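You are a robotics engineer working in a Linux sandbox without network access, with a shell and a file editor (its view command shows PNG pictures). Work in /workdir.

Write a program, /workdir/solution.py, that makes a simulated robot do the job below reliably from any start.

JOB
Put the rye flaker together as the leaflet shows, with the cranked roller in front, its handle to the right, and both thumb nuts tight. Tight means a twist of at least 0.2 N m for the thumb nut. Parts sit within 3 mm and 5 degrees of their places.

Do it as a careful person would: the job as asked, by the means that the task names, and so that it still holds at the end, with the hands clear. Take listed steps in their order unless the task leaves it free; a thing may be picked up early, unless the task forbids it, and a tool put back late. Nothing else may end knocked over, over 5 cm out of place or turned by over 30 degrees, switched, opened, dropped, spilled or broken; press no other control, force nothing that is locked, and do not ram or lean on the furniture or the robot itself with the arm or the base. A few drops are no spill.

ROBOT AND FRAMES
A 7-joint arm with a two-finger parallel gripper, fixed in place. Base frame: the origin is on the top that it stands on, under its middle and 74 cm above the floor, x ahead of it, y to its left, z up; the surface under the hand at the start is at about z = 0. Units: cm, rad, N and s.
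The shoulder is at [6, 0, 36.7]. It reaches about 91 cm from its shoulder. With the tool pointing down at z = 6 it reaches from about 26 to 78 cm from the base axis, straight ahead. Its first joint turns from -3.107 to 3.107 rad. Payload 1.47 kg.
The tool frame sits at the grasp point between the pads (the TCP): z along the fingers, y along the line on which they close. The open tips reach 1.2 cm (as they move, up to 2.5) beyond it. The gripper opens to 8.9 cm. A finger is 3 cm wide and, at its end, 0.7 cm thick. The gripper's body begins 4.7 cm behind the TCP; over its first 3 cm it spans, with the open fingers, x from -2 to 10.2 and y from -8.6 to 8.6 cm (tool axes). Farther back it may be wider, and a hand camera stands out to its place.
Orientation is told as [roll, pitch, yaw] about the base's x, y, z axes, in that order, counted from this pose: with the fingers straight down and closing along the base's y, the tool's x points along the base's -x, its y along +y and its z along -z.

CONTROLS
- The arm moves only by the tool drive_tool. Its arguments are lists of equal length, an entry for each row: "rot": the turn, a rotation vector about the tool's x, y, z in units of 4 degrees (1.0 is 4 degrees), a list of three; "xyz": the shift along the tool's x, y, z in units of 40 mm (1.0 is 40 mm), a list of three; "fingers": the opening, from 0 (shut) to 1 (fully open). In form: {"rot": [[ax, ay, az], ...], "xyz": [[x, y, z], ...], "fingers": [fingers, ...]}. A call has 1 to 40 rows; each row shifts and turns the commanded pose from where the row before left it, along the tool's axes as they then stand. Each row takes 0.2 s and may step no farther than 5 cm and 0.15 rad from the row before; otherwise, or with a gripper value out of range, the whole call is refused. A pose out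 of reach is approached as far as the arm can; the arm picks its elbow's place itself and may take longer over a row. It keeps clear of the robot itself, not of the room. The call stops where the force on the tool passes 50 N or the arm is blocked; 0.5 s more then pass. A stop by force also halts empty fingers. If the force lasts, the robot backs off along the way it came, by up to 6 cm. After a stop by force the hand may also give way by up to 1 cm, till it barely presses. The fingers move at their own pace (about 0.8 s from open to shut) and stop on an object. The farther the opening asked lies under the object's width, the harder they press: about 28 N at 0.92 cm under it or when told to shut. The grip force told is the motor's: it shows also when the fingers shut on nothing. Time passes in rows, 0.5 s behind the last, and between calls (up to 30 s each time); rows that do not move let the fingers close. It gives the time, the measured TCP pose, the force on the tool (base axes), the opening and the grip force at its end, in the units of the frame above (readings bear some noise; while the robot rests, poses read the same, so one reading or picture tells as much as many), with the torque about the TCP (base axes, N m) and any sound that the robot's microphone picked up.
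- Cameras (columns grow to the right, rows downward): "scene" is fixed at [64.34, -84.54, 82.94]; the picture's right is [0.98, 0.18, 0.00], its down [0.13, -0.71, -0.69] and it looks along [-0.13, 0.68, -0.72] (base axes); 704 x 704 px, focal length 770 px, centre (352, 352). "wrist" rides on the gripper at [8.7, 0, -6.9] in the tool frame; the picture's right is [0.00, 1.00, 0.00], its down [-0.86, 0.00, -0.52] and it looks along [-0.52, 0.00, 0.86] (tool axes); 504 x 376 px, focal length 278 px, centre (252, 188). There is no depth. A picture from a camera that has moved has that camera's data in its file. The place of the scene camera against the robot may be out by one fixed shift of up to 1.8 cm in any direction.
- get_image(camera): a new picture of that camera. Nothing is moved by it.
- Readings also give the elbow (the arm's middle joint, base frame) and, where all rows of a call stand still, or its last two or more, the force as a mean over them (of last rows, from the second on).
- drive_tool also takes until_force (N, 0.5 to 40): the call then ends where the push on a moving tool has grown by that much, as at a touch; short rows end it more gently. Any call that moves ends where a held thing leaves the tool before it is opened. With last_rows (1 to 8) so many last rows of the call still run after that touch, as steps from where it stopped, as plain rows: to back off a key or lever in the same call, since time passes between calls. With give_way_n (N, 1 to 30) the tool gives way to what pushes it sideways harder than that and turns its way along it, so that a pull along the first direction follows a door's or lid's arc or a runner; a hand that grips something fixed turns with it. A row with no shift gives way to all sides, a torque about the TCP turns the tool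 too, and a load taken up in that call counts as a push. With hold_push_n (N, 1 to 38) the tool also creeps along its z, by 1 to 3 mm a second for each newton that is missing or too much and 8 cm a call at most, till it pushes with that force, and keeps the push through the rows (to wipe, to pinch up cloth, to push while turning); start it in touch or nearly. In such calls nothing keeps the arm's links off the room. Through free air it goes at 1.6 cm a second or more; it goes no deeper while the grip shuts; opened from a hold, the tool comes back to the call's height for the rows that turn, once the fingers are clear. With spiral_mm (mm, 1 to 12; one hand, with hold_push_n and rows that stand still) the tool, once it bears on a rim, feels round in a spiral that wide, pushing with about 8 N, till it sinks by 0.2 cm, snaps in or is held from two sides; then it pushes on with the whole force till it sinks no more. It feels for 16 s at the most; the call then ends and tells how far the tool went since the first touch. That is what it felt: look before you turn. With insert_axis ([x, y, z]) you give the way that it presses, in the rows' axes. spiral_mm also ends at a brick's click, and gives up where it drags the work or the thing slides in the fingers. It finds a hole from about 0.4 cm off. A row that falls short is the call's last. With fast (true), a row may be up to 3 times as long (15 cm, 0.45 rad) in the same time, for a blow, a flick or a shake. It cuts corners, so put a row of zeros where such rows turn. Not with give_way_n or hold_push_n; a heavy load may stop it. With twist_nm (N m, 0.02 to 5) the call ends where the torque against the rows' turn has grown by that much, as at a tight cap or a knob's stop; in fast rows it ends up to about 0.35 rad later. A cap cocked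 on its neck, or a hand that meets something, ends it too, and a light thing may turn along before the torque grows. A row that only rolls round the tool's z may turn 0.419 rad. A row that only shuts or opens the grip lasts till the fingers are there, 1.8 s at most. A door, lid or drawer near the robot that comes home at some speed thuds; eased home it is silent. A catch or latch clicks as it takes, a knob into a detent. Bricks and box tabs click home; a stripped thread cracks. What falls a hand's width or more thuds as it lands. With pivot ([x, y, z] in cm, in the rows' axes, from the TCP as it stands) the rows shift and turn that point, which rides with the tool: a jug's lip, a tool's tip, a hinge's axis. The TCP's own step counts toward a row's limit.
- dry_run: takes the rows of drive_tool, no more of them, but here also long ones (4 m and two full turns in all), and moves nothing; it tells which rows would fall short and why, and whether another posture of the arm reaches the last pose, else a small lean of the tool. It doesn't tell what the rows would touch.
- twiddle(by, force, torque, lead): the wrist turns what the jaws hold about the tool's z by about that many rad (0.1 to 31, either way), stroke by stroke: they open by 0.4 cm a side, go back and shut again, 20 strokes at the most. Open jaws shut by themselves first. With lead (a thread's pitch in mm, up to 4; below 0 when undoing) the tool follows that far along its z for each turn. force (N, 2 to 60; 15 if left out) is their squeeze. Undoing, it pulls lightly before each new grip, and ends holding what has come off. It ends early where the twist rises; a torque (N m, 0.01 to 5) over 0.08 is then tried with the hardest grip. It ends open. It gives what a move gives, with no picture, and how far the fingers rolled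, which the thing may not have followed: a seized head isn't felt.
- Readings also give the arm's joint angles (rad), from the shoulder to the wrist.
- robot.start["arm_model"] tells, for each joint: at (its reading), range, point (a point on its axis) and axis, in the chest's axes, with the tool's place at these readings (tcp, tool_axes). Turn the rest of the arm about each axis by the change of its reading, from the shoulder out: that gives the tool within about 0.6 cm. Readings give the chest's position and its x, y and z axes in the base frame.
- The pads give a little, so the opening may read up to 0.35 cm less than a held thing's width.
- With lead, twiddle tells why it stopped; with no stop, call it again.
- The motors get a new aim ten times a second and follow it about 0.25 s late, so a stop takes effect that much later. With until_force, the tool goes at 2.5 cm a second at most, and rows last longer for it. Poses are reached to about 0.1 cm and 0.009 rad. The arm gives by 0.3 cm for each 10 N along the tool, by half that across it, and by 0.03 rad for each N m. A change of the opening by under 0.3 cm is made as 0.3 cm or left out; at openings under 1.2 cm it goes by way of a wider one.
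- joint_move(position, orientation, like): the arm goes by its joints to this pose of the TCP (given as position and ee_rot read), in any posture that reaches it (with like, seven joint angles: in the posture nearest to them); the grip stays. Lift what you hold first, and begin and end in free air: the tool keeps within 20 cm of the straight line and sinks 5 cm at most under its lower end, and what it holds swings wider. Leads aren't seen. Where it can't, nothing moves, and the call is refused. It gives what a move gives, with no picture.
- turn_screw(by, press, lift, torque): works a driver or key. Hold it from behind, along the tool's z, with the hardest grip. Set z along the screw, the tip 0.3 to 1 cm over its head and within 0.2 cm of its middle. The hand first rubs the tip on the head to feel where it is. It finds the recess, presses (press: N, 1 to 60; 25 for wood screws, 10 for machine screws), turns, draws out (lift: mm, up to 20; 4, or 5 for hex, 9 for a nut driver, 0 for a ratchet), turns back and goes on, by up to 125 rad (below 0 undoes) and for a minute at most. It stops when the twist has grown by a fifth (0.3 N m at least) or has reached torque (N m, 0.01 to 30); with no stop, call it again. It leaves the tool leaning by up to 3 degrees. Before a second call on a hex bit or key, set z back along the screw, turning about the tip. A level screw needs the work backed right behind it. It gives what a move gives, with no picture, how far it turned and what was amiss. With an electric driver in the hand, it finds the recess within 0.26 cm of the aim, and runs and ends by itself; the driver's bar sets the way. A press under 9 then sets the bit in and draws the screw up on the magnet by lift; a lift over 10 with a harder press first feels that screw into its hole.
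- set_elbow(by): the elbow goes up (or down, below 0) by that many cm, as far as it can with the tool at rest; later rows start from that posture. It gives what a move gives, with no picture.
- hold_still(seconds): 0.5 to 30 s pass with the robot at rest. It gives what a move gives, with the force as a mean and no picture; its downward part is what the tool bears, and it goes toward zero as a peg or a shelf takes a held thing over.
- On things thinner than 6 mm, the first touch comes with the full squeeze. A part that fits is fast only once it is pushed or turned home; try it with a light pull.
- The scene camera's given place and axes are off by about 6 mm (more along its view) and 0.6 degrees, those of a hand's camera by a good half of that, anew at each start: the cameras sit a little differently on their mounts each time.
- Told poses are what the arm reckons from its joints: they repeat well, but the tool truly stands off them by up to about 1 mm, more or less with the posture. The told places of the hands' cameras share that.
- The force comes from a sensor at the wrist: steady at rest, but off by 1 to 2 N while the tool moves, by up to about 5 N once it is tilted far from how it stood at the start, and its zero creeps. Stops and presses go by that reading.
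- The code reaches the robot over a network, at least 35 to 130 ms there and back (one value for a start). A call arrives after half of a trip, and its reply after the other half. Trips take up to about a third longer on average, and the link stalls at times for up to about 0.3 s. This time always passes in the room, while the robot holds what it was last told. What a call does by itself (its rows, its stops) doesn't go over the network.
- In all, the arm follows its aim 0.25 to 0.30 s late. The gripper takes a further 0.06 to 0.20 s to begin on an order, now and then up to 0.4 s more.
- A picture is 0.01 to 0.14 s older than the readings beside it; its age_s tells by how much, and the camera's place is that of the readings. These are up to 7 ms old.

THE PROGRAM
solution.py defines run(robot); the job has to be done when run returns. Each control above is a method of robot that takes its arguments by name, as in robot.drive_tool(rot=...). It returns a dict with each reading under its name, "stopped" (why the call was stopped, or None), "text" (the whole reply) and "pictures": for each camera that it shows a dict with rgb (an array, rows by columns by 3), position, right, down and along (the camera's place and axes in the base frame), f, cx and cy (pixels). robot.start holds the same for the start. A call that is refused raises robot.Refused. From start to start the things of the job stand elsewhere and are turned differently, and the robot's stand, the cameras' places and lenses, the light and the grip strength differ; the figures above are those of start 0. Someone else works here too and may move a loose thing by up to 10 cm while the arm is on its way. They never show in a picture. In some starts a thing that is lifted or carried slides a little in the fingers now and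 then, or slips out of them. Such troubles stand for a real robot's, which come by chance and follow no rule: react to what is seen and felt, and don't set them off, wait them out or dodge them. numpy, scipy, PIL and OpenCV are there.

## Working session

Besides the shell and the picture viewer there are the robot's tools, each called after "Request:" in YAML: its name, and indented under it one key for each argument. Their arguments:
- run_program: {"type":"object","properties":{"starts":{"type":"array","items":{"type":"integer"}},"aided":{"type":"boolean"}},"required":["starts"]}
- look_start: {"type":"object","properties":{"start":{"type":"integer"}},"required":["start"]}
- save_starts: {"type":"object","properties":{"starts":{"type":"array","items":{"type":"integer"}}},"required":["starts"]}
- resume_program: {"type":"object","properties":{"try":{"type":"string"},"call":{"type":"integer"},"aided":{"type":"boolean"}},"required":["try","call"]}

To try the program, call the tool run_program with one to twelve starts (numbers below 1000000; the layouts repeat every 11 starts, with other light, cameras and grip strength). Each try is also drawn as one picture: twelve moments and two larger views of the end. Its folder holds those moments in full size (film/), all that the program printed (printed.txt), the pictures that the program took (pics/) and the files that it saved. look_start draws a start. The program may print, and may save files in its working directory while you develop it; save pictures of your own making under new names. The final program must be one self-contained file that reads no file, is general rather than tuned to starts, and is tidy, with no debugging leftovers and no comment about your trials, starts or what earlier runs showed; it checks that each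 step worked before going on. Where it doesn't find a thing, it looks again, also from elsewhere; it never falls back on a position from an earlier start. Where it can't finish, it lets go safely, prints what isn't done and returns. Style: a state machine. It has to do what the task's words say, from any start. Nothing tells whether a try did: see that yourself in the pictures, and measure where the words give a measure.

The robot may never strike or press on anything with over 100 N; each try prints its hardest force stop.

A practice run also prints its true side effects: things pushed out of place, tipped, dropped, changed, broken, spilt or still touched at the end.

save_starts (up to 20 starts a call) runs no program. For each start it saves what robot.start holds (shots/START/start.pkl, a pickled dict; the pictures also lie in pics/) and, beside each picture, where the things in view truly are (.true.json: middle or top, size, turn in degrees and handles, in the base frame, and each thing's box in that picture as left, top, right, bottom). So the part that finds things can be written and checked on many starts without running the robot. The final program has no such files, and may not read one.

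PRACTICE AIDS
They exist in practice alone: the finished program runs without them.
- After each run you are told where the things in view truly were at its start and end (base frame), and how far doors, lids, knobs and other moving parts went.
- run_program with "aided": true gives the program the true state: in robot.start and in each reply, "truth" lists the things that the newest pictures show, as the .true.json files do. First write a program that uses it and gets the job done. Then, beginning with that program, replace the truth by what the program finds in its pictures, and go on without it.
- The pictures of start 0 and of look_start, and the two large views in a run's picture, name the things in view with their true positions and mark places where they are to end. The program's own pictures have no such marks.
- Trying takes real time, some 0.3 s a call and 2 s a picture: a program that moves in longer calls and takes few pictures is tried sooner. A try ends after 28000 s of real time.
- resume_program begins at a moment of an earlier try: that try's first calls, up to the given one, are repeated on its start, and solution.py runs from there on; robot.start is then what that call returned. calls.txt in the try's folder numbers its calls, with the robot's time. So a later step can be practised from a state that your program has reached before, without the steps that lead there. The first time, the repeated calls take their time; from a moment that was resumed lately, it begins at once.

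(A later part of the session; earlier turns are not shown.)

```bash
cd /workdir && wc -l src/* && cat src/a_head.py src/b_geom.py src/c_parts.py
```

```text
   20 src/a_head.py
  190 src/b_geom.py
  225 src/c_parts.py
  305 src/d_vision.py
  172 src/e_arm.py
  117 src/f_world.py
  318 src/g_plan.py
  166 src/h_hand.py
  176 src/i_eyes.py
  306 src/j_job.py
 1995 total
"""Put the rye flaker together as its leaflet shows.

Lengths are in cm, angles in rad, forces in N. A pose is a 4 x 4 matrix in the base frame.
The parts are found by their colours and measured by fitting their edges in the hand camera's
pictures. A state machine (class Job) takes them through the leaflet's steps.
"""
import collections
import functools
import heapq
import itertools
import re

import cv2
import numpy as np
from scipy import ndimage
from scipy.spatial import ConvexHull
from scipy.spatial.transform import Rotation

PI = np.pi
UP = np.array([0.0, 0.0, 1.0])


# ---------------------------------------------------------------- poses and shapes

def pose(at=(0, 0, 0), turn=None):
    T = np.eye(4)
    T[:3, 3] = at
    if turn is not None:
        T[:3, :3] = turn
    return T


def turned(vector):
    """The rotation matrix of a rotation vector."""
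    return cv2.Rodrigues(np.asarray(vector, float))[0]


def turn_vector(R):
    return Rotation.from_matrix(R).as_rotvec()


def spin(axis, angle):
    """A pose that is only turned, about x, y or z (axis 0, 1 or 2)."""
    return pose(turn=turned(np.eye(3)[axis] * angle))


def upright(x, y, yaw, z=0.0):
    return pose((x, y, z)) @ spin(2, yaw)


def inverse(T):
    return pose(-T[:3, :3].T @ T[:3, 3], T[:3, :3].T)


def placed(T, points):
    return np.asarray(points, float) @ T[:3, :3].T + T[:3, 3]


def shifted(T, by):
    return pose(T[:3, 3] + by, T[:3, :3])


def yaw_of(T):
    return np.arctan2(T[1, 0], T[0, 0])


def wrap(angle):
    return (angle + PI) % (2 * PI) - PI


def gap(A, B):
    """Distance and angle between two poses."""
    return np.linalg.norm(A[:3, 3] - B[:3, 3]), np.linalg.norm(turn_vector(A[:3, :3].T @ B[:3, :3]))


class Solid:
    """A convex body: its corners, the planes of its faces and the lines that show in a picture."""

    def __init__(self, corners, lines=(), rings=(), tube=None):
        self.corners = np.array(corners, float)
        self.planes = np.unique(np.round(ConvexHull(self.corners).equations, 5), axis=0)
        self.lines, self.rings, self.tube = list(lines), list(rings), tube


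def loft(lower, upper):
    """The solid between two polygons."""
    lower, upper = np.array(lower, float), np.array(upper, float)
    lines = list(zip(lower, upper))
    for rim in (lower, upper):
        lines += zip(rim, np.roll(rim, 1, 0))
    return Solid(np.vstack([lower, upper]), lines)


def oblong(xs, ys, z):
    return [(xs[0], ys[0], z), (xs[1], ys[0], z), (xs[1], ys[1], z), (xs[0], ys[1], z)]


def span(size):
    return (-size, size) if np.isscalar(size) else size


def box(xs, ys, zs):
    """A box; a single number stands for that far to both sides."""
    xs, ys, zs = span(xs), span(ys), span(zs)
    return loft(oblong(xs, ys, zs[0]), oblong(xs, ys, zs[1]))


def circle(centre, axis, radius, count):
    """Points on a circle, and its tangents there."""
    u = np.cross(axis, np.eye(3)[np.argmin(np.abs(axis))])
    u /= np.linalg.norm(u)
    v = np.cross(axis, u)
    a = (np.arange(count)[:, None] + 0.5) * 2 * PI / count
    return centre + radius * (np.cos(a) * u + np.sin(a) * v), np.cos(a) * v - np.sin(a) * u


def rod(start, end, radius):
    start, end = np.array(start, float), np.array(end, float)
    axis = (end - start) / np.linalg.norm(end - start)
    corners = np.vstack([circle(c, axis, radius, 12)[0] for c in (start, end)])
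    return Solid(corners, rings=[(c, axis, radius) for c in (start, end)], tube=(start, end, radius))


def walls(outer, inner, zs):
    """Four walls round an oblong hole; outer and inner are half sizes."""
    return ([box((s * inner[0], s * outer[0]), outer[1], zs) for s in (-1, 1)]
            + [box(inner[0], (s * inner[1], s * outer[1]), zs) for s in (-1, 1)])


class Shape:
    """A union of convex solids, with points along the edges that can be seen on it."""

    def __init__(self, solids, rings=(), step=0.25):
        self.solids = solids
        self.planes = np.vstack([s.planes for s in solids])
        self.first_plane = np.cumsum([0] + [len(s.planes) for s in solids[:-1]])
        self.corners = np.vstack([s.corners for s in solids])
        self.low, self.high = self.corners.min(0), self.corners.max(0)
        self.middle = (self.low + self.high) / 2
        self.radius = np.linalg.norm(self.corners - self.middle, axis=1).max()
        self.step = step
        points, tangents = [], []
        for a, b in (line for s in solids for line in s.lines):
            length = np.linalg.norm(b - a)
            count = max(1, int(length / step))
            points.append(a + (b - a) * (np.arange(count)[:, None] + 0.5) / count)
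            tangents.append(np.tile((b - a) / length, (count, 1)))
        self.points, self.tangents = np.zeros((0, 3)), np.zeros((0, 3))
        if points:
            points, tangents = np.vstack(points), np.vstack(tangents)
            keep = self.is_edge(points, tangents)
            self.points, self.tangents = points[keep], tangents[keep]
        for centre, axis, radius in list(rings) + [r for s in solids for r in s.rings]:
            points, tangents = circle(np.array(centre), np.array(axis), radius, max(16, int(2 * PI * radius / step)))
            self.points, self.tangents = np.vstack([self.points, points]), np.vstack([self.tangents, tangents])
        tubes = [np.linspace(s.corners[:12], s.corners[12:], 6).reshape(-1, 3) for s in solids if s.tube]
        self.probes = np.vstack([self.corners, self.points] + tubes)

    def distance(self, points):
        """Roughly how far points lie outside (below 0: inside)."""
        heights = points @ self.planes[:, :3].T + self.planes[:, 3]
        return np.maximum.reduceat(heights, self.first_plane, axis=1).min(1)

    def nearest(self, points, most):
        """The least distance of these points, if it is under `most`."""
        points = points[np.all((points > self.low - most) & (points < self.high + most), axis=1)]
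        return min(most, self.distance(points).min()) if len(points) else most

    def is_edge(self, points, tangents):
        """False where solids meet flush, or inside."""
        u = np.cross(tangents, np.eye(3)[np.argmin(np.abs(tangents), axis=1)])
        u /= np.linalg.norm(u, axis=1, keepdims=True)
        v = np.cross(tangents, u)
        angles = (np.arange(16) + 0.5) * PI / 8
        inside = sum(self.distance(points + 0.02 * (np.cos(a) * u + np.sin(a) * v)) < 1e-4 for a in angles)
        return (inside != 8) & (inside != 16)

    def edges(self, eye):
        """Edge points and tangents, with the outlines of the round solids as the eye has them."""
        points, tangents = [self.points], [self.tangents]
        for start, end, radius in (s.tube for s in self.solids if s.tube):
            length = np.linalg.norm(end - start)
            axis = (end - start) / length
            out = eye - start - axis * ((eye - start) @ axis)
            far = np.linalg.norm(out)
            if far > 1.2 * radius:
                count = max(2, int(length / self.step))
                along = start + (end - start) * (np.arange(count)[:, None] + 0.5) / count
                aside = np.cross(axis, out / far) * np.sqrt(1 - (radius / far) ** 2)
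                for s in (-1, 1):
                    points.append(along + radius * (s * aside + out * radius / far ** 2))
                    tangents.append(np.tile(axis, (count, 1)))
        return np.vstack(points), np.vstack(tangents)

    def crossing(self, eye, points, grown=0.0):
        """Where the rays from the eye (0) through the points (1) first enter the shape; inf if never."""
        rate = (points - eye) @ self.planes[:, :3].T
        height = self.planes[:, :3] @ eye + self.planes[:, 3] - grown
        t = -height / np.where(np.abs(rate) < 1e-9, 1e-9, rate)
        enter = np.maximum.reduceat(np.where(rate <= -1e-9, t, 0.0), self.first_plane, axis=1)
        leave = np.minimum.reduceat(np.where(rate <= -1e-9, np.inf, t), self.first_plane, axis=1)
        return np.where(enter < leave, enter, np.inf).min(1)


def apart(shape, T, other, U, most):
    """The room between two placed shapes, if it is under `most`."""
    if np.linalg.norm(placed(T, shape.middle) - placed(U, other.middle)) > shape.radius + other.radius + most:
        return most
    into = inverse(U) @ T
    return shape.nearest(placed(inverse(into), other.probes), other.nearest(placed(into, shape.probes), most))


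# ---------------------------------------------------------------- the things of the job
# The frame's axes: origin on the table between its cheeks, x to its right, -y to its front.

SIDES = (-1, 1)
FLOOR, SILL, POST_TOP, PLATE_TOP, STUD_TOP = 1.3, 6.0, 11.6, 12.4, 13.8
STUD = np.array([4.5, 5.1])
THREAD_START = 0.56  # how high over its seat a nut meets the thread
NUT_PITCH = 0.8  # mm
NUT_TWIST, TIGHT = 0.32, 0.24  # N m: what is aimed at, and the least that is accepted


def frame_shape():
    solids = [box(6.0, (-11.5, 7.0), (0, FLOOR)), box(3.6, (5.5, 6.0), (FLOOR, 3.95))]
    posts = (SILL, POST_TOP)
    for a in SIDES:
        rail = [(a * 2.87, -5.1), (a * 3.3, -6.0), (a * 3.6, -6.0), (a * 3.6, 5.5), (a * 2.87, 5.5)]
        solids += [box((a * 3.6, a * 5.2), 6.0, (FLOOR, SILL)),
                   loft([p + (FLOOR,) for p in rail], [p + (2.45,) for p in rail]),
                   rod((*(a * STUD), POST_TOP), (*(a * STUD), STUD_TOP), 0.24)]
        for b in SIDES:
            solids += [box((a * 3.6, a * 4.05), (b * 3.6, b * 4.0), posts),
                       box((a * 4.75, a * 5.2), (b * 3.6, b * 4.0), posts),
                       box((a * 4.0, a * 5.2), (b * 4.0, b * 6.0), posts),
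                       box((a * 3.6, a * 4.0), (b * 4.0, b * 4.75), posts),
                       box((a * 3.6, a * 4.0), (b * 5.25, b * 6.0), posts)]
    return Shape(solids)


def catcher_shape():
    """Its edges are rounded: only its foot, its knob and the outline of its rim show sharply."""
    sides = [((s * 2.69, -4.9), (s * 2.69, 4.9)) for s in SIDES] + [((-2.2, s * 5.39), (2.2, s * 5.39)) for s in SIDES]
    soft = [rod((*a, 3.29), (*b, 3.29), 0.11) for a, b in sides] + walls((2.78, 5.48), (2.6, 5.3), (0.3, 3.29))
    foot = Solid(box(2.69, 5.39, (0, 0.3)).corners, [np.array([(*a, 0), (*b, 0)]) for a, b in sides])
    knob = [rod((0, -5.5, 1.8), (0, -6.5, 1.8), 0.47), rod((0, -6.5, 1.8), (0, -7.45, 1.8), 0.87)]
    return Shape([Solid(solid.corners, tube=solid.tube) for solid in soft] + [foot] + knob)


def tongues(height):
    return [box(0.3, (s * 3.55, s * 3.95), (0, height)) for s in SIDES]


def bearing_shape():
    horns = [box(0.8, (s * 2.6, s * 3.55), (2.0, 3.0)) for s in SIDES]
    return Shape([box(0.8, 3.55, (0, 2.0)), box(0.8, 1.5, (2.0, 3.0))] + horns + tongues(3.0), step=0.15)


def roller_shape(cranked):
    solids = [rod((-r, 0, 0), (r, 0, 0), radius) for r, radius in ((1.5, 2.0), (3.5, 0.8))]
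    solids.append(rod((-5.6, 0, 0), (6.8 if cranked else 5.6, 0, 0), 0.5))
    if cranked:
        solids += [box((6.8, 7.2), 0.72, (-6.55, 0.7)), rod((7.2, 0, -5.85), (11.5, 0, -5.85), 0.85)]
    return Shape(solids, step=0.2)


def plate_shape():
    holes = [((*(s * STUD), 0.8), UP, 0.33) for s in SIDES]
    return Shape(walls((5.4, 6.2), (1.2, 1.9), (0, 0.8)) + walls((1.95, 2.65), (1.6, 2.3), (0.8, 2.2)), holes)


def hopper_shape():
    flare = loft(oblong(span(1.5), span(2.2), 1.7), oblong(span(2.77), span(4.57), 4.95))
    return Shape([box(1.5, 2.2, (0, 1.7)), flare] + walls((2.77, 4.57), (2.67, 4.47), (4.95, 7.2)))


def rest_shape():
    solids = [box(5.6, 6.2, (0, 0.7))] + [box((s * 3.8, s * 5.0), 5.5, (0.7, 7.25)) for s in SIDES]
    for s, k, j in itertools.product(SIDES, repeat=3):
        solids.append(box((s * 3.8, s * 5.0), (k * 3.85 + j * 0.58, k * 3.85 + j * 1.2), (7.25, 7.95)))
    return Shape(solids)


def holder_shape():
    rails = [box(5.0, (k * 2.75 + j * 0.27, k * 2.75 + j * 1.07), (0.5, 2.1)) for k in SIDES for j in SIDES]
    return Shape([box(5.0, 4.5, (0, 0.5))] + rails)


def leaflet_shape():
    """A leaning sheet on a foot; the origin is the middle of its lower edge and it faces -y."""
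    side = [(0, 0), (19.3, 0), (15.1, 26.5)]
    corners = [(s * 21.0, y, z) for s in SIDES for y, z in side]
    rim = np.array([(-21.0, 0, 0), (21.0, 0, 0), (21.0, 15.1, 26.5), (-21.0, 15.1, 26.5)])
    return Shape([Solid(corners, zip(rim, np.roll(rim, 1, 0)))], step=0.6)


SHAPES = {
    "frame": frame_shape(),
    "catcher": catcher_shape(),
    "bearing": bearing_shape(),
    "cranked roller": roller_shape(True),
    "plain roller": roller_shape(False),
    "keeper": Shape([box(0.8, 3.55, (0, 2.5))] + tongues(2.5), step=0.15),
    "panel": Shape([box(3.95, 0.2, (0, 5.6))], step=0.15),
    "plate": plate_shape(),
    "nut": Shape([rod((0, 0, 0.4), (0, 0, 1.6), 1.3), rod((0, 0, 0), (0, 0, 0.4), 0.6)],
                 [((0, 0, 1.6), UP, 0.36)], step=0.1),
    "hopper": hopper_shape(),
    "rest": rest_shape(),
    "holder": holder_shape(),
    "leaflet": leaflet_shape(),
}

COLOURS = {"frame": "wood", "rest": "wood", "holder": "wood", "leaflet": "pale", "catcher": "pale",
           "bearing": "bronze", "cranked roller": "pale", "plain roller": "pale", "keeper": "black",
           "panel": "green", "plate": "pale", "nut": "bronze", "hopper": "red"}

# A spot of another colour that tells which way round a thing is.
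MARKS = {"catcher": ("blue", (0, -7.0, 1.8)), "cranked roller": ("red", (9.4, 0, -5.85))}

# In how many turns about its z a thing looks the same.
TURNS = dict.fromkeys(SHAPES, 2) | {"frame": 1, "leaflet": 1, "catcher": 1, "cranked roller": 1, "nut": 12}

# What a carrier holds at the start, and its slots.
CARRIED = {"rest": (("cranked roller", "plain roller"), [(0, s * 3.85, 7.8) for s in SIDES]),
           "holder": (("panel", "panel"), [(0, s * 2.75, 0.5) for s in SIDES])}

# The other ways in which a part may come to lie: turned about its x or y by so many degrees.
TIPPED = {"catcher": [(1, 90), (1, -90), (0, -90), (1, 180)], "bearing": [(1, 90), (1, 180)], "keeper": [(1, 90)],
          "cranked roller": [(0, 78.7), (0, -78.7)], "panel": [(0, 90)], "nut": [(1, 90), (1, 180)],
          "hopper": [(1, 75.6), (0, 64.4), (0, 180)]}


def lies(kind):
    """The poses in which a thing can rest on the table with its middle over the origin, upright first."""
    shape, found = SHAPES[kind], []
    for axis, angle in [(0, 0)] * (kind not in ("cranked roller", "panel")) + TIPPED.get(kind, []):
        turn = spin(axis, np.radians(angle))
        x, y, _ = placed(turn, shape.middle)
        found.append(shifted(turn, (-x, -y, -placed(turn, shape.corners)[:, 2].min())))
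    return found


# The leaflet's steps in their order: a part, its seat in the frame's axes, and how high over
# the seat it first meets its guides.
Step = collections.namedtuple("Step", "kind seat entry")
STEPS = ([Step("catcher", (0, 0, FLOOR), 1.2)]
         + [Step("bearing", (s * 4.4, 0, SILL), 5.6) for s in SIDES]
         + [Step("cranked roller", (0, -2.05, 8.5), 1.4), Step("plain roller", (0, 2.05, 8.5), 1.4)]
         + [Step("keeper", (s * 4.4, 0, 9.0), 2.6) for s in SIDES]
         + [Step("panel", (0, s * 5.0, SILL), 5.6) for s in SIDES]
         + [Step("plate", (0, 0, POST_TOP), 2.2)]
         + [Step("nut", (*(s * STUD), PLATE_TOP), 1.4) for s in SIDES]
         + [Step("hopper", (0, 0, PLATE_TOP), 1.4)])

# Ways to pinch a part, in its own axes: the heading of the line on which the fingers close, the
# point between the pads, the width there, the lowest height for the tips, how far the tips reach
# past the point, and how much less this way is liked.
Pinch = collections.namedtuple("Pinch", "heading point width low past cost", defaults=(1.2, 0.0))
ALONG_X, ALONG_Y = 0.0, PI / 2
DRUM_ENDS = Pinch(ALONG_X, (0, 0, 0), 3.0, -9, past=-1.0, cost=0.3)
DRUM = Pinch(ALONG_Y, (0, 0, 0), 4.0, -1.4, past=1.4)
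PINCHES = {
    "catcher": [Pinch(ALONG_X, (0, y, 1.7), 5.6, 0.7, cost=0.1 * abs(y + 2)) for y in (-3.8, -2, 0, 2, 3.8)]
    + [Pinch(ALONG_Y, (x, y, 2.4), width, 1.2, past=0.9, cost=2)
       for x in (-0.5, 0, 0.5) for y, width in ((5.4, 0.2), (-6.4, 2.2))]
    + [Pinch(ALONG_X, (s * 2.7, y, 2.2), 0.2, 1.0, cost=2) for s in SIDES for y in (-2, 0, 2)],
    "bearing": [Pinch(ALONG_X, (0, y, 1.5), 1.6, 0.8, cost=abs(y)) for y in (0, -1.5, 1.5)]
    + [Pinch(ALONG_Y, (0, 0, 1.5), 7.9, 0.4, cost=2)],
    "cranked roller": [DRUM, DRUM_ENDS],
    "plain roller": [DRUM, DRUM_ENDS],
    "keeper": [Pinch(ALONG_X, (0, y, 1.25), 1.6, 0.7, cost=abs(y)) for y in (0, -1.5, 1.5)]
    + [Pinch(ALONG_Y, (0, 0, 1.25), 7.9, 0.3, cost=2)],
    "panel": [Pinch(ALONG_Y, (x, 0, 4.9), 0.4, 4.05, cost=abs(x)) for x in (0, -1.5, 1.5)]
    + [Pinch(ALONG_X, (0, 0, 3.6), 7.9, 2.6, cost=2)],
    "plate": [Pinch(ALONG_X, (0, 0, 1.5), 3.9, 1.0), Pinch(ALONG_Y, (0, 0, 1.5), 5.3, 1.0, cost=0.1)],
    "nut": [Pinch(k * PI / 6, (0, 0, 1.0), 2.6, 0.35) for k in range(6)],
    "hopper": [Pinch(ALONG_X, (0, y, 5.9), 5.54, 4.7, cost=0.5 * abs(y)) for y in (0, -2, 2)]
    + [Pinch(ALONG_Y, (x, s * 4.52, 6.3), 0.1, 5.3, cost=2) for s in SIDES for x in (-0.7, 0, 0.7)]
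    + [Pinch(ALONG_X, (s * 2.72, y, 6.3), 0.1, 5.3, cost=2) for s in SIDES for y in (-2, 0, 2)],
}

# ---------------------------------------------------------------- the robot's own shapes

FULL_OPEN = 8.88
FINGERS_DOWN = pose(turn=np.diag([-1.0, 1.0, -1.0]))
HAND_CAMERA = pose((8.66, 0, -6.91), np.array([[0, -0.856, -0.517], [1, 0, 0], [0, -0.517, 0.856]]))
STAND = Shape([box((-12.5, 15.0), (-12.0, 24.0), (6.5, 10.0)), rod((4, 0, 0), (4, 0, 6.5), 11.0),
               rod((6, 0, 10), (6, 0, 42), 6.5)], step=0.8)


def tip_reach(width):
    """How far the finger tips stand beyond the TCP at this opening."""
    return np.sqrt(5.5 ** 2 - (width / 2 - 0.85) ** 2) - 3.0


def slab(half_x, outline):
    return loft([(-half_x, y, z) for y, z in outline], [(half_x, y, z) for y, z in outline])


def body_shape():
    """The hand without its fingers, with the camera on its bracket."""
    camera = [(7.3, -7.9), (9.6, -6.6), (10.9, -8.7), (8.7, -10.1)]
    bracket = [(3.3, -12.3), (3.3, -11.0), (8.0, -8.3), (8.5, -9.5)]
    solids = [loft(oblong(span(2.4), span(5.0), -4.7), oblong(span(3.8), span(5.0), -15.0)),
              box((-5.6, -2.9), 1.5, (-12.0, -8.3))]
    for half_y, outline in ((1.3, camera), (0.6, bracket)):
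        solids.append(loft([(x, -half_y, z) for x, z in outline], [(x, half_y, z) for x, z in outline]))
    return Shape(solids, step=0.8)


BODY = body_shape()


@functools.lru_cache(maxsize=None)
def fingers_at(width):
    h, e = width / 2, tip_reach(width)
    knuckle = [(h + 0.5, e - 4.2), (h + 1.7, e - 4.1), (h + 5.1, e - 6.6), (h + 4.3, e - 8.8), (h + 0.5, e - 5.2)]
    link = [(h + 0.5, e - 4.2), (h + 1.6, e - 5.0), (2.6, -6.8), (1.4, -6.4)]
    solids = []
    for s in SIDES:
        solids += [box(1.55, (s * h, s * (h + 0.75)), (e - 4.2, e)),
                   box(0.95, (s * (h + 0.75), s * (h + 1.4)), (e - 4.2, e - 1.0)),
                   slab(1.3, [(s * y, z) for y, z in knuckle]),
                   slab(1.4, [(s * y, z) for y, z in link])]
    return Shape(solids, step=0.45)


def finger_shape(width):
    return fingers_at(round(float(np.clip(width, 0.1, FULL_OPEN)), 1))


def tool_pose(at, yaw, pitch=0.0, roll=0.0):
    """Fingers down, turned by yaw; a pitch above 0 swings them toward the side of the camera."""
    return pose(at) @ spin(2, yaw) @ spin(0, roll) @ spin(1, pitch) @ FINGERS_DOWN
```

```bash
cd /workdir && cat src/d_vision.py src/e_arm.py
```

```text
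# ---------------------------------------------------------------- pictures and edge fitting

# Ranges of warmth, greenness and brightness, each against the table's.
PAINTS = {
    "table": ((-0.14, 0.12), (-0.05, 0.05), (-0.9, 0.6)),
    "black": ((0.1, 0.58), (-0.1, 0.05), (-9, -0.1)),
    "pale": ((0.22, 0.64), (-0.08, 0.04), (-0.5, 9)),
    "wood": ((0.65, 1.35), (-0.02, 0.11), (-1.0, 9)),
    "bronze": ((0.5, 9), (0.085, 0.4), (-9, 9)),
    "green": ((0.1, 0.75), (0.12, 9), (-9, 9)),
    "red": ((0.3, 9), (-9, -0.07), (-9, 9)),
    "blue": ((-9, 0.12), (-9, -0.035), (-9, 9)),
}


class View:
    """A picture and its camera. mount (a pose) corrects the told place of a hand camera."""

    def __init__(self, picture, mount=None, blockers=()):
        self.rgb = np.asarray(picture["rgb"], np.uint8)
        axes = np.array([picture["right"], picture["down"], picture["along"]], float).T
        self.told = pose(picture["position"], Rotation.from_matrix(axes).as_matrix())
        self.mount = np.eye(4) if mount is None else mount
        self.f = float(picture["f"])
        self.centre = np.array([picture["cx"], picture["cy"]], float) - 0.5
        self.size = np.array(self.rgb.shape[1::-1])
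        self.blockers = list(blockers)
        root = np.sqrt(self.rgb.astype(np.float32) / 255)
        grey = root.mean(2, keepdims=True)
        colour = cv2.GaussianBlur(root - grey, (0, 0), 0.8)
        self.tones = cv2.GaussianBlur(grey, (0, 0), 0.5)[..., None] + 2.0 * colour

    @property
    def camera(self):
        return self.told @ self.mount

    @property
    def eye(self):
        return self.camera[:3, 3]

    def colours(self):
        logs = np.log(cv2.GaussianBlur(self.rgb.astype(np.float32), (0, 0), 0.7) + 8)
        colours = logs @ np.float32([[1, -1 / 2, 1 / 3], [0, 1, 1 / 3], [-1, -1 / 2, 1 / 3]])
        warmth = colours[..., 0]
        return colours - np.median(colours[warmth < np.percentile(warmth, 5) + 0.1], axis=0)

    def paint(self, name):
        low, high = np.array(PAINTS[name]).T
        glare = np.all(self.rgb > (240, 225, 0), axis=2) & (name in ("bronze", "pale"))
        return (cv2.inRange(self.colours, low, high) > 0) | glare

    def table_points(self):
        """Places where the table's top shows."""
        patches = ndimage.label(ndimage.binary_opening(self.paint("table"), iterations=3))[0]
        large = np.bincount(patches.ravel()) > 1500
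        large[0] = False
        return self.on_level(np.argwhere(large[patches][::4, ::4])[:, ::-1] * 4, 0)[:, :2]

    def uncovered(self, others):
        """The pixels that show neither the hand nor the others."""
        mask = np.zeros(self.rgb.shape[:2], np.uint8)
        for shape, T in self.blockers + list(others):
            for solid in shape.solids:
                corners = placed(T, solid.corners)
                if np.any((corners - self.eye) @ self.camera[:3, 2] > 1):
                    outline = cv2.convexHull(np.clip(self.project(corners), -1e4, 1e4).astype(np.int32))
                    cv2.fillConvexPoly(mask, outline, 1)
        mask[[0, -1]] = mask[:, [0, -1]] = 1
        return cv2.dilate(mask, np.ones((5, 5))) == 0

    def project(self, points):
        q = placed(inverse(self.camera), points)
        return self.centre + self.f * q[..., :2] / np.maximum(q[..., 2:], 1e-3)

    def within(self, pixels, margin=0):
        return np.all((pixels >= margin) & (pixels <= self.size - 1 - margin), axis=-1)

    def rays(self, pixels):
        q = np.concatenate([(pixels - self.centre) / self.f, np.ones_like(pixels[..., :1])], -1)
        return q @ self.camera[:3, :3].T

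    def on_level(self, pixels, z):
        rays = self.rays(np.asarray(pixels, float))
        return self.eye + rays * (z - self.eye[2]) / np.minimum(rays[..., 2:], -1e-3)

    def sees(self, points, others=(), grown=0.15):
        """Which points are in the picture and hidden neither by the hand nor by the others."""
        seen = self.within(self.project(points), 4)
        for shape, T in self.blockers + list(others):
            back = inverse(T)
            eye, local = placed(back, self.eye), placed(back, points)
            way = local - eye
            t = np.clip(way @ (shape.middle - eye) / np.sum(way * way, 1), 0, 1)
            near = seen & (np.linalg.norm(eye + t[:, None] * way - shape.middle, axis=1) < shape.radius + 0.5)
            if near.any():
                seen[near] = shape.crossing(eye, local[near], grown) >= 1
        return seen


def pick(image, pixels):
    """The image's values at places between its pixels."""
    flat = pixels.reshape(-1, 2).astype(np.float32)
    count = len(flat)
    flat = np.vstack([flat, np.zeros((1024 - count % 1024, 2), np.float32)]).reshape(-1, 1024, 2)
    values = cv2.remap(image, flat, None, cv2.INTER_LINEAR, borderMode=cv2.BORDER_REPLICATE)
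    return values.reshape((-1,) + image.shape[2:])[:count].reshape(pixels.shape[:-1] + image.shape[2:])


def visible_edges(shape, T, view, others=()):
    """The edge points (in the shape's own axes) that the view shows, with their tangents."""
    eye = placed(inverse(T), view.eye)
    points, tangents = shape.edges(eye)
    way = points - eye
    far = np.linalg.norm(way, axis=1)
    keep = np.abs(np.sum(way * tangents, 1)) < 0.94 * far
    keep &= view.within(view.project(placed(T, points)), 4)
    keep[keep] = shape.crossing(eye, points[keep], -0.004) >= 1 - 0.01 / far[keep]
    keep[keep] = view.sees(placed(T, points[keep]), others)
    return points[keep], tangents[keep]


def find_edges(view, points, tangents, reach):
    """Look across the expected edges. Gives their normals, where they are found, and how clearly."""
    pixels = view.project(points)
    along = view.project(points + 0.01 * tangents) - pixels
    along /= np.linalg.norm(along, axis=1, keepdims=True) + 1e-9
    normals = along[:, ::-1] * (1, -1)
    steps = np.arange(-np.ceil(reach) - 1.5, np.ceil(reach) + 1.51, 0.5)
    grid = pixels[:, None] + steps[:, None] * normals[:, None]
    profile = sum(pick(view.tones, grid + k * along[:, None]) for k in (-1.2, 0, 1.2)) / 3
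    slope = np.linalg.norm(profile[:, 2:] - profile[:, :-2], axis=2)
    before, here, after, steps = slope[:, :-2], slope[:, 1:-1], slope[:, 2:], steps[2:-2]
    merit = np.sqrt(here) * ((here >= before) & (here > after)) * np.exp(-(steps / reach) ** 2)
    rows, best = np.arange(len(points)), merit.argmax(1)
    b, h, a = before[rows, best], here[rows, best], after[rows, best]
    offset = steps[best] + np.clip(0.25 * (b - a) / (b - 2 * h + a - 1e-9), -0.25, 0.25)
    clear = np.clip((h - 0.015) / 0.05, 0, 1) * (merit[rows, best] > 0)
    return normals, pixels + offset[:, None] * normals, clear


DOUBTFUL, LIKELY, SURE = 0.42, 0.58, 0.74  # scores of a search

# How far a thing may be off, along and about x, y and z.
ON_TABLE = (3.0, 3.0, 0.02, 0.001, 0.001, 0.5)
ANYHOW = (1.0, 1.0, 0.5, 0.2, 0.2, 0.3)
IN_SLOT = (0.3, 0.05, 0.02, 0.001, 0.001, 0.005)
IN_SEAT = (0.2, 0.2, 0.2, 0.03, 0.03, 0.03)
IN_HAND = (0.3, 0.04, 0.1, 0.005, 0.04, 0.005)
SLIPPED = (1.0, 0.04, 1.0, 0.01, 0.3, 0.01)
MOUNT_PLAY = (0.3, 0.3, 0.3, 0.005, 0.005, 0.005)


def nudged(T, twist):
    return T @ pose(twist[:3], turned(twist[3:]))


def fit(shape, T, views, others=(), slack=0.6, play=ON_TABLE, about=None, calibrate=False):
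    """Move a shape till its edges lie on those in the pictures.

    slack: how far from their places the edges are looked for at first.
    play: how far it may be off along and about the axes of the pose `about` (upright if left out).
    With calibrate the camera's mount is fitted too. Gives the pose and the share of edges found.
    """
    about = pose(T[:3, 3]) if about is None else about
    rest = inverse(about) @ T
    stiff = 1 / np.r_[play, MOUNT_PLAY if calibrate else np.full(6, 1e-6)] ** 2
    total, mount = np.zeros(12), views[0].mount
    start = mount.copy()
    for share in (1.0, 0.8, 0.55, 0.35, 0.2, 0.0):
        found = []
        for view in views:
            points, tangents = visible_edges(shape, T, view, others)
            if len(points):
                world = placed(T, points)
                reach = max(2.0, share * slack * view.f / np.linalg.norm(world.mean(0) - view.eye))
                found.append((view, points, reach) + find_edges(view, world, tangents @ T[:3, :3].T, reach))
        if not found:
            return T, 0.0
        for _ in range(3):
            H, g = np.diag(stiff), -stiff * total
            for view, points, reach, normals, targets, clear in found:
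                world = placed(T, points)
                q = placed(inverse(view.camera), world)
                miss = np.sum(normals * (targets - view.project(world)), 1)
                pull = np.c_[normals, -np.sum(normals * q[:, :2], 1) / q[:, 2]] * view.f / q[:, 2:]
                own = pull @ view.camera[:3, :3].T @ about[:3, :3]
                J = np.hstack([own, np.cross(placed(inverse(about), world), own), -pull, np.cross(pull, q)])
                weight = 0.25 * clear / (1 + (miss / max(0.6, 0.3 * reach)) ** 2)
                H += J.T @ (J * weight[:, None])
                g += J.T @ (weight * miss)
            total += np.linalg.solve(H, g)
            T = nudged(about, total[:6]) @ rest
            if calibrate:
                mount[:] = nudged(start, total[6:])
    return T, agreement(shape, T, views, others)


def agreement(shape, T, views, others=()):
    """The share of a shape's visible edges that the pictures show in their place."""
    hits = count = 0
    for view in views:
        points, tangents = visible_edges(shape, T, view, others)
        if len(points):
            world = placed(T, points)
            allowed = max(1.3, 0.07 * view.f / np.linalg.norm(world - view.eye, axis=1).mean())
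            normals, targets, clear = find_edges(view, world, tangents @ T[:3, :3].T, 2 * allowed)
            miss = np.sum(normals * (targets - view.project(world)), 1)
            hits += np.sum(clear * np.exp(-(miss / allowed) ** 4))
            count += len(points)
    return hits / max(count, 30)


def best_of(fits):
    return max(fits, key=lambda found: found[1])


class Search:
    """Looks for a kind of thing in some views: first by its colour and outline, then by its edges."""

    def __init__(self, kind, views, others=()):
        self.kind, self.shape, self.others = kind, SHAPES[kind], list(others)
        self.layers = {}
        for view in views:
            table = view.paint("table")
            own = 0.3 * ~table + 0.7 * view.paint(COLOURS[kind])
            mark = view.paint(MARKS[kind][0]) if kind in MARKS else table
            layers = np.dstack([np.ones_like(own), own, table, mark]) * view.uncovered(others)[..., None]
            self.layers[view] = layers.astype(np.float32)
        self.rim = 0.5 + 0.1 * self.shape.radius
        points = np.random.default_rng(0).uniform(self.shape.low - self.rim, self.shape.high + self.rim, (6000, 3))
        outside = self.shape.distance(points) / self.rim
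        self.inner, self.outer = points[outside < 0][:60], points[(outside > 0.4) & (outside < 1)][:200]

    def best_views(self, T):
        """The few views that show most of a thing at this pose."""
        shown = {view: pick(layers, view.project(placed(T, self.inner)))[:, 0].mean() ** 2
                 / np.linalg.norm(view.eye - T[:3, 3]) for view, layers in self.layers.items()}
        return sorted(shown, key=shown.get)[-4:]

    def shares(self, views, points_for, shifts):
        """For each shift, the shares of the points that show the thing's colour, the table and the mark."""
        total = np.full((len(shifts), 4), (4.0, 0, 0, 0))
        for view in views:
            total += pick(self.layers[view], view.project(points_for(view) + shifts[:, None])).sum(1)
        return (total[:, 1:] / total[:, :1]).T

    def match(self, views, T, shifts=np.zeros((1, 3))):
        """How well the thing's colour lies inside its outline and the table's round it."""
        def around(view):
            missed = np.isinf(self.shape.crossing(placed(inverse(T), view.eye), self.outer, 0.3 * self.rim))
            return placed(T, self.outer[missed])

        score = self.shares(views, lambda view: placed(T, self.inner), shifts)[0]
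        score *= 0.3 + 0.7 * self.shares(views, around, shifts)[1]
        if self.kind in MARKS:
            spot = placed(T, circle(np.array(MARKS[self.kind][1]), UP, 0.4, 12)[0])
            score *= 0.65 + 0.5 * self.shares(views, lambda view: spot, shifts)[2]
        return score

    def has_gone(self, T):
        """Whether the table shows where the thing should be."""
        return self.shares(self.layers, lambda view: placed(T, self.inner), np.zeros((1, 3)))[1, 0] > 0.65

    def settle(self, T, slack, play=ON_TABLE):
        """Fit the edges from this pose on; the score counts both edges and colour."""
        views = self.best_views(T)
        T, edges = fit(self.shape, T, views, self.others, slack, play)
        return T, np.sqrt(edges * self.match(views, T)[0])

    def near(self, at, lie):
        """The best pose near a place, lying in this way, and its score."""
        steps = np.linspace(-1, 1, 11) * (0.5 + 0.45 * self.shape.radius)
        shifts = np.array([(x, y, 0) for x in steps for y in steps])
        turns = TURNS[self.kind] if abs(lie[2, 2]) > 0.9 else 1
        views, tried = self.best_views(pose(at) @ lie), []
        for yaw in np.arange(0, 2 * PI / turns, self.rim / self.shape.radius):
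            T = upright(at[0], at[1], yaw) @ lie
            scores = self.match(views, T, shifts)
            tried.append((scores.max(), yaw, shifted(T, shifts[scores.argmax()])))
        tried.sort(key=lambda t: -t[0])
        best, yaws = (tried[0][2], 0.0), []
        for score, yaw, T in tried:
            fresh = all(abs(wrap((yaw - y) * turns)) / turns > 0.6 for y in yaws)
            if score > max(0.25, 0.7 * tried[0][0]) and fresh and len(yaws) < 4:
                yaws.append(yaw)
                best = best_of([best, self.settle(T, 0.8 * self.rim)])
        return best

    def among(self, cells, ways):
        """The best pose, lying in one of these ways, at the cells that have most of the thing's colour."""
        cloud = np.array([placed(spin(2, 2.4 * k) @ ways[k % len(ways)], p) for k, p in enumerate(self.inner[:24])])
        ring = circle(np.zeros(3), UP, self.shape.radius + 2, 12)[0]
        votes = self.shares(self.layers, lambda view: cloud, cells)[0]
        votes *= np.minimum(0.3 + self.shares(self.layers, lambda view: ring, cells)[1], 1)
        best = (np.eye(4), 0.0)
        for _ in range(5):
            if best[1] > SURE or votes.max() < 0.25:
                break
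            at = cells[votes.argmax()]
            best = best_of([best] + [self.near(at, lie) for lie in ways])
            votes[np.linalg.norm(cells - at, axis=1) < self.shape.radius] = 0
        return best


# ---------------------------------------------------------------- the arm

class Joints:
    """Forward and inverse kinematics from the arm's model."""

    def __init__(self, start):
        model, chest = start["arm_model"], np.array(start["chest position"])
        self.zero = np.array(model["at"])
        self.points = np.array(model["point"]) + chest
        self.axes = np.array(model["axis"]) / np.linalg.norm(model["axis"], axis=1, keepdims=True)
        self.tool = pose(model["tcp"] + chest, Rotation.from_matrix(np.array(model["tool_axes"]).T).as_matrix())
        self.shoulder = self.points[0]
        self.low, self.high = np.array(model["range"]).T + [[0.08], [-0.08]]
        self.low[1] = -0.6  # the elbow stays clear of the pole behind the arm
        self.low[3] = 0.75  # and is never quite stretched

    def forward(self, q):
        """The tool's pose, and a point and the direction of each joint's axis."""
        R, t, points, axes = np.eye(3), np.zeros(3), np.empty((7, 3)), np.empty((7, 3))
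        for i in range(7):
            points[i], axes[i] = R @ self.points[i] + t, R @ self.axes[i]
            R = R @ turned(self.axes[i] * (q[i] - self.zero[i]))
            t = points[i] - R @ self.points[i]
        return pose(t, R) @ self.tool, points, axes

    def bearing(self, at):
        return np.arctan2(at[1] - self.shoulder[1], at[0] - self.shoulder[0])

    def radius(self, at):
        return np.hypot(at[0] - self.shoulder[0], at[1] - self.shoulder[1])

    def solve(self, T, near=None):
        """Joint angles for a pose, with the elbow up and the wrist unwound; None if out of reach."""
        if np.linalg.norm(T[:3, 3] - 24.7 * T[:3, 2] - self.shoulder) > 72.0:
            return None
        if near is None:
            bearing = self.bearing(T[:3, 3])
            q = np.array([bearing, 0.4, 0, 2.0, 0, 0.7, wrap(bearing - yaw_of(T))])
        else:
            q = np.array(near, float)
        for step in range(60):
            now, points, axes = self.forward(q)
            miss = np.r_[T[:3, 3] - now[:3, 3], 25 * cv2.Rodrigues(T[:3, :3] @ now[:3, :3].T)[0].ravel()]
            if step >= 8 and np.linalg.norm(miss) < 0.01:
                break
            J = np.hstack([np.cross(axes, now[:3, 3] - points), 25 * axes]).T
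            if near is None:
                q[6] = wrap(q[6])
            beyond = q - np.clip(q, self.low + 0.08, self.high - 0.08)
            weight = (np.array([0, 0, 1, 0, 0.6, 0, 0]) + 60 * (beyond != 0)) * (step < 12)
            wish = np.where(beyond != 0, -beyond, -q)
            move = np.linalg.solve(J.T @ J + np.diag(weight + 0.3), J.T @ miss + weight * wish)
            q += move * min(1, 0.4 / (np.abs(move).max() + 1e-9))
        else:
            return None
        return q if np.all((q > self.low) & (q < self.high)) and abs(q[4]) < 2.0 else None

    def balls(self, q):
        """Centres of balls of 5.5 cm radius that cover the wrist and the forearm."""
        T, points, _ = self.forward(q)
        flange = placed(T, [(0, 0, -18.0), (0, 0, -22.0), (0, 0, -26.0)])
        return np.vstack([flange, np.linspace(points[5], points[3], 8)])


def between(A, B, share):
    turn = turn_vector(A[:3, :3].T @ B[:3, :3])
    return pose(A[:3, 3] + share * (B[:3, 3] - A[:3, 3]), A[:3, :3] @ turned(share * turn))


class Arm:
    """Drives the robot and keeps track of the pose that it was last told."""

    def __init__(self, robot):
        self.robot = robot
        self.joints = Joints(robot.start)
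        self.reading = robot.start
        self.aim = self.tool
        self.opening = FULL_OPEN

    @property
    def tool(self):
        turn = Rotation.from_euler("xyz", self.reading["ee_rot"]).as_matrix()
        return pose(self.reading["position"], turn) @ FINGERS_DOWN

    @property
    def q(self):
        return np.array(self.reading["joint angles"])

    @property
    def width(self):
        return self.reading["width"]

    @property
    def force(self):
        return np.array(self.reading["ft_force"])

    @property
    def let_go(self):
        """Whether the last call ended because a held thing left the fingers."""
        return "left" in (self.reading["stopped"] or "")

    def rows(self, poses):
        rot, xyz, last = [], [], self.aim
        for T in poses:
            step = inverse(last) @ T
            rot.append((np.degrees(turn_vector(step[:3, :3])) / 4).tolist())
            xyz.append((step[:3, 3] / 4).tolist())
            last = T
        return {"rot": rot, "xyz": xyz, "fingers": [self.opening / FULL_OPEN] * len(rot)}

    def drive(self, poses, **options):
        """Run through these poses, a row each. False if the call was stopped."""
        for first in range(0, len(poses), 40):
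            part, start = poses[first:first + 40], self.aim
            self.reading = self.robot.drive_tool(**self.rows(part), **options)
            self.aim = part[-1]
            if self.reading["stopped"]:
                self.aim = self.stopped_at(start, part[-1]) if "row's line" in self.reading["stopped"] else self.tool
                return False
        return True

    def stopped_at(self, start, end):
        way = end[:3, 3] - start[:3, 3]
        return between(start, end, way @ (self.tool[:3, 3] - start[:3, 3]) / max(way @ way, 1e-9))

    def line(self, T, speed=16.0, settle=0):
        """Go straight to a pose, starting and ending softly. False if it was not reached."""
        far, angle = gap(self.aim, T)
        count = int(np.ceil(PI / 2 * max(far / (0.2 * speed), angle / min(0.14, 0.01 * speed), 0.1)))
        shares = (1 - np.cos(np.arange(1, count + 1) * PI / count)) / 2
        if not self.drive([between(self.aim, T, s) for s in shares] + [T] * settle):
            return False
        if gap(self.tool, T)[0] > 0.7:
            self.aim = self.tool
            return False
        return True

    def feel(self, T, force, speed=2.5):
        """Go straight toward a pose till the push has grown by this force. True on a touch."""
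        count = int(np.ceil(max(gap(self.aim, T)[0] / (0.2 * speed), 1)))
        return not self.drive([between(self.aim, T, (k + 1) / count) for k in range(count)], until_force=force)

    def swing(self, T, q):
        """Go by the joints. False if the robot refuses or is stopped."""
        angles = Rotation.from_matrix((T @ FINGERS_DOWN)[:3, :3]).as_euler("xyz")
        try:
            self.reading = self.robot.joint_move(position=T[:3, 3].tolist(), orientation=angles.tolist(),
                                                 like=q.tolist())
        except self.robot.Refused:
            return False
        there = not self.reading["stopped"] and gap(self.tool, T)[0] < 0.7
        self.aim = T if there else self.tool
        return there

    def grip(self, opening):
        self.opening = float(np.clip(opening, 0, FULL_OPEN))
        self.drive([self.aim])

    def rest(self, rows=3):
        """Stand still; gives the mean force."""
        self.drive([self.aim] * rows)
        return self.force

    def tighten(self):
        """Turn a nut some turns on, stroke by stroke. Gives the twist that it has met, in N m."""
        self.reading = self.robot.twiddle(by=22.0, force=20.0, torque=NUT_TWIST, lead=NUT_PITCH)
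        self.aim, self.opening = self.tool, self.width
        why = self.reading["stopped"] or ""
        told = re.search(r"([\d.]+) N m", why)
        return float(told[1]) if told else NUT_TWIST * ("rose to the torque" in why)
```

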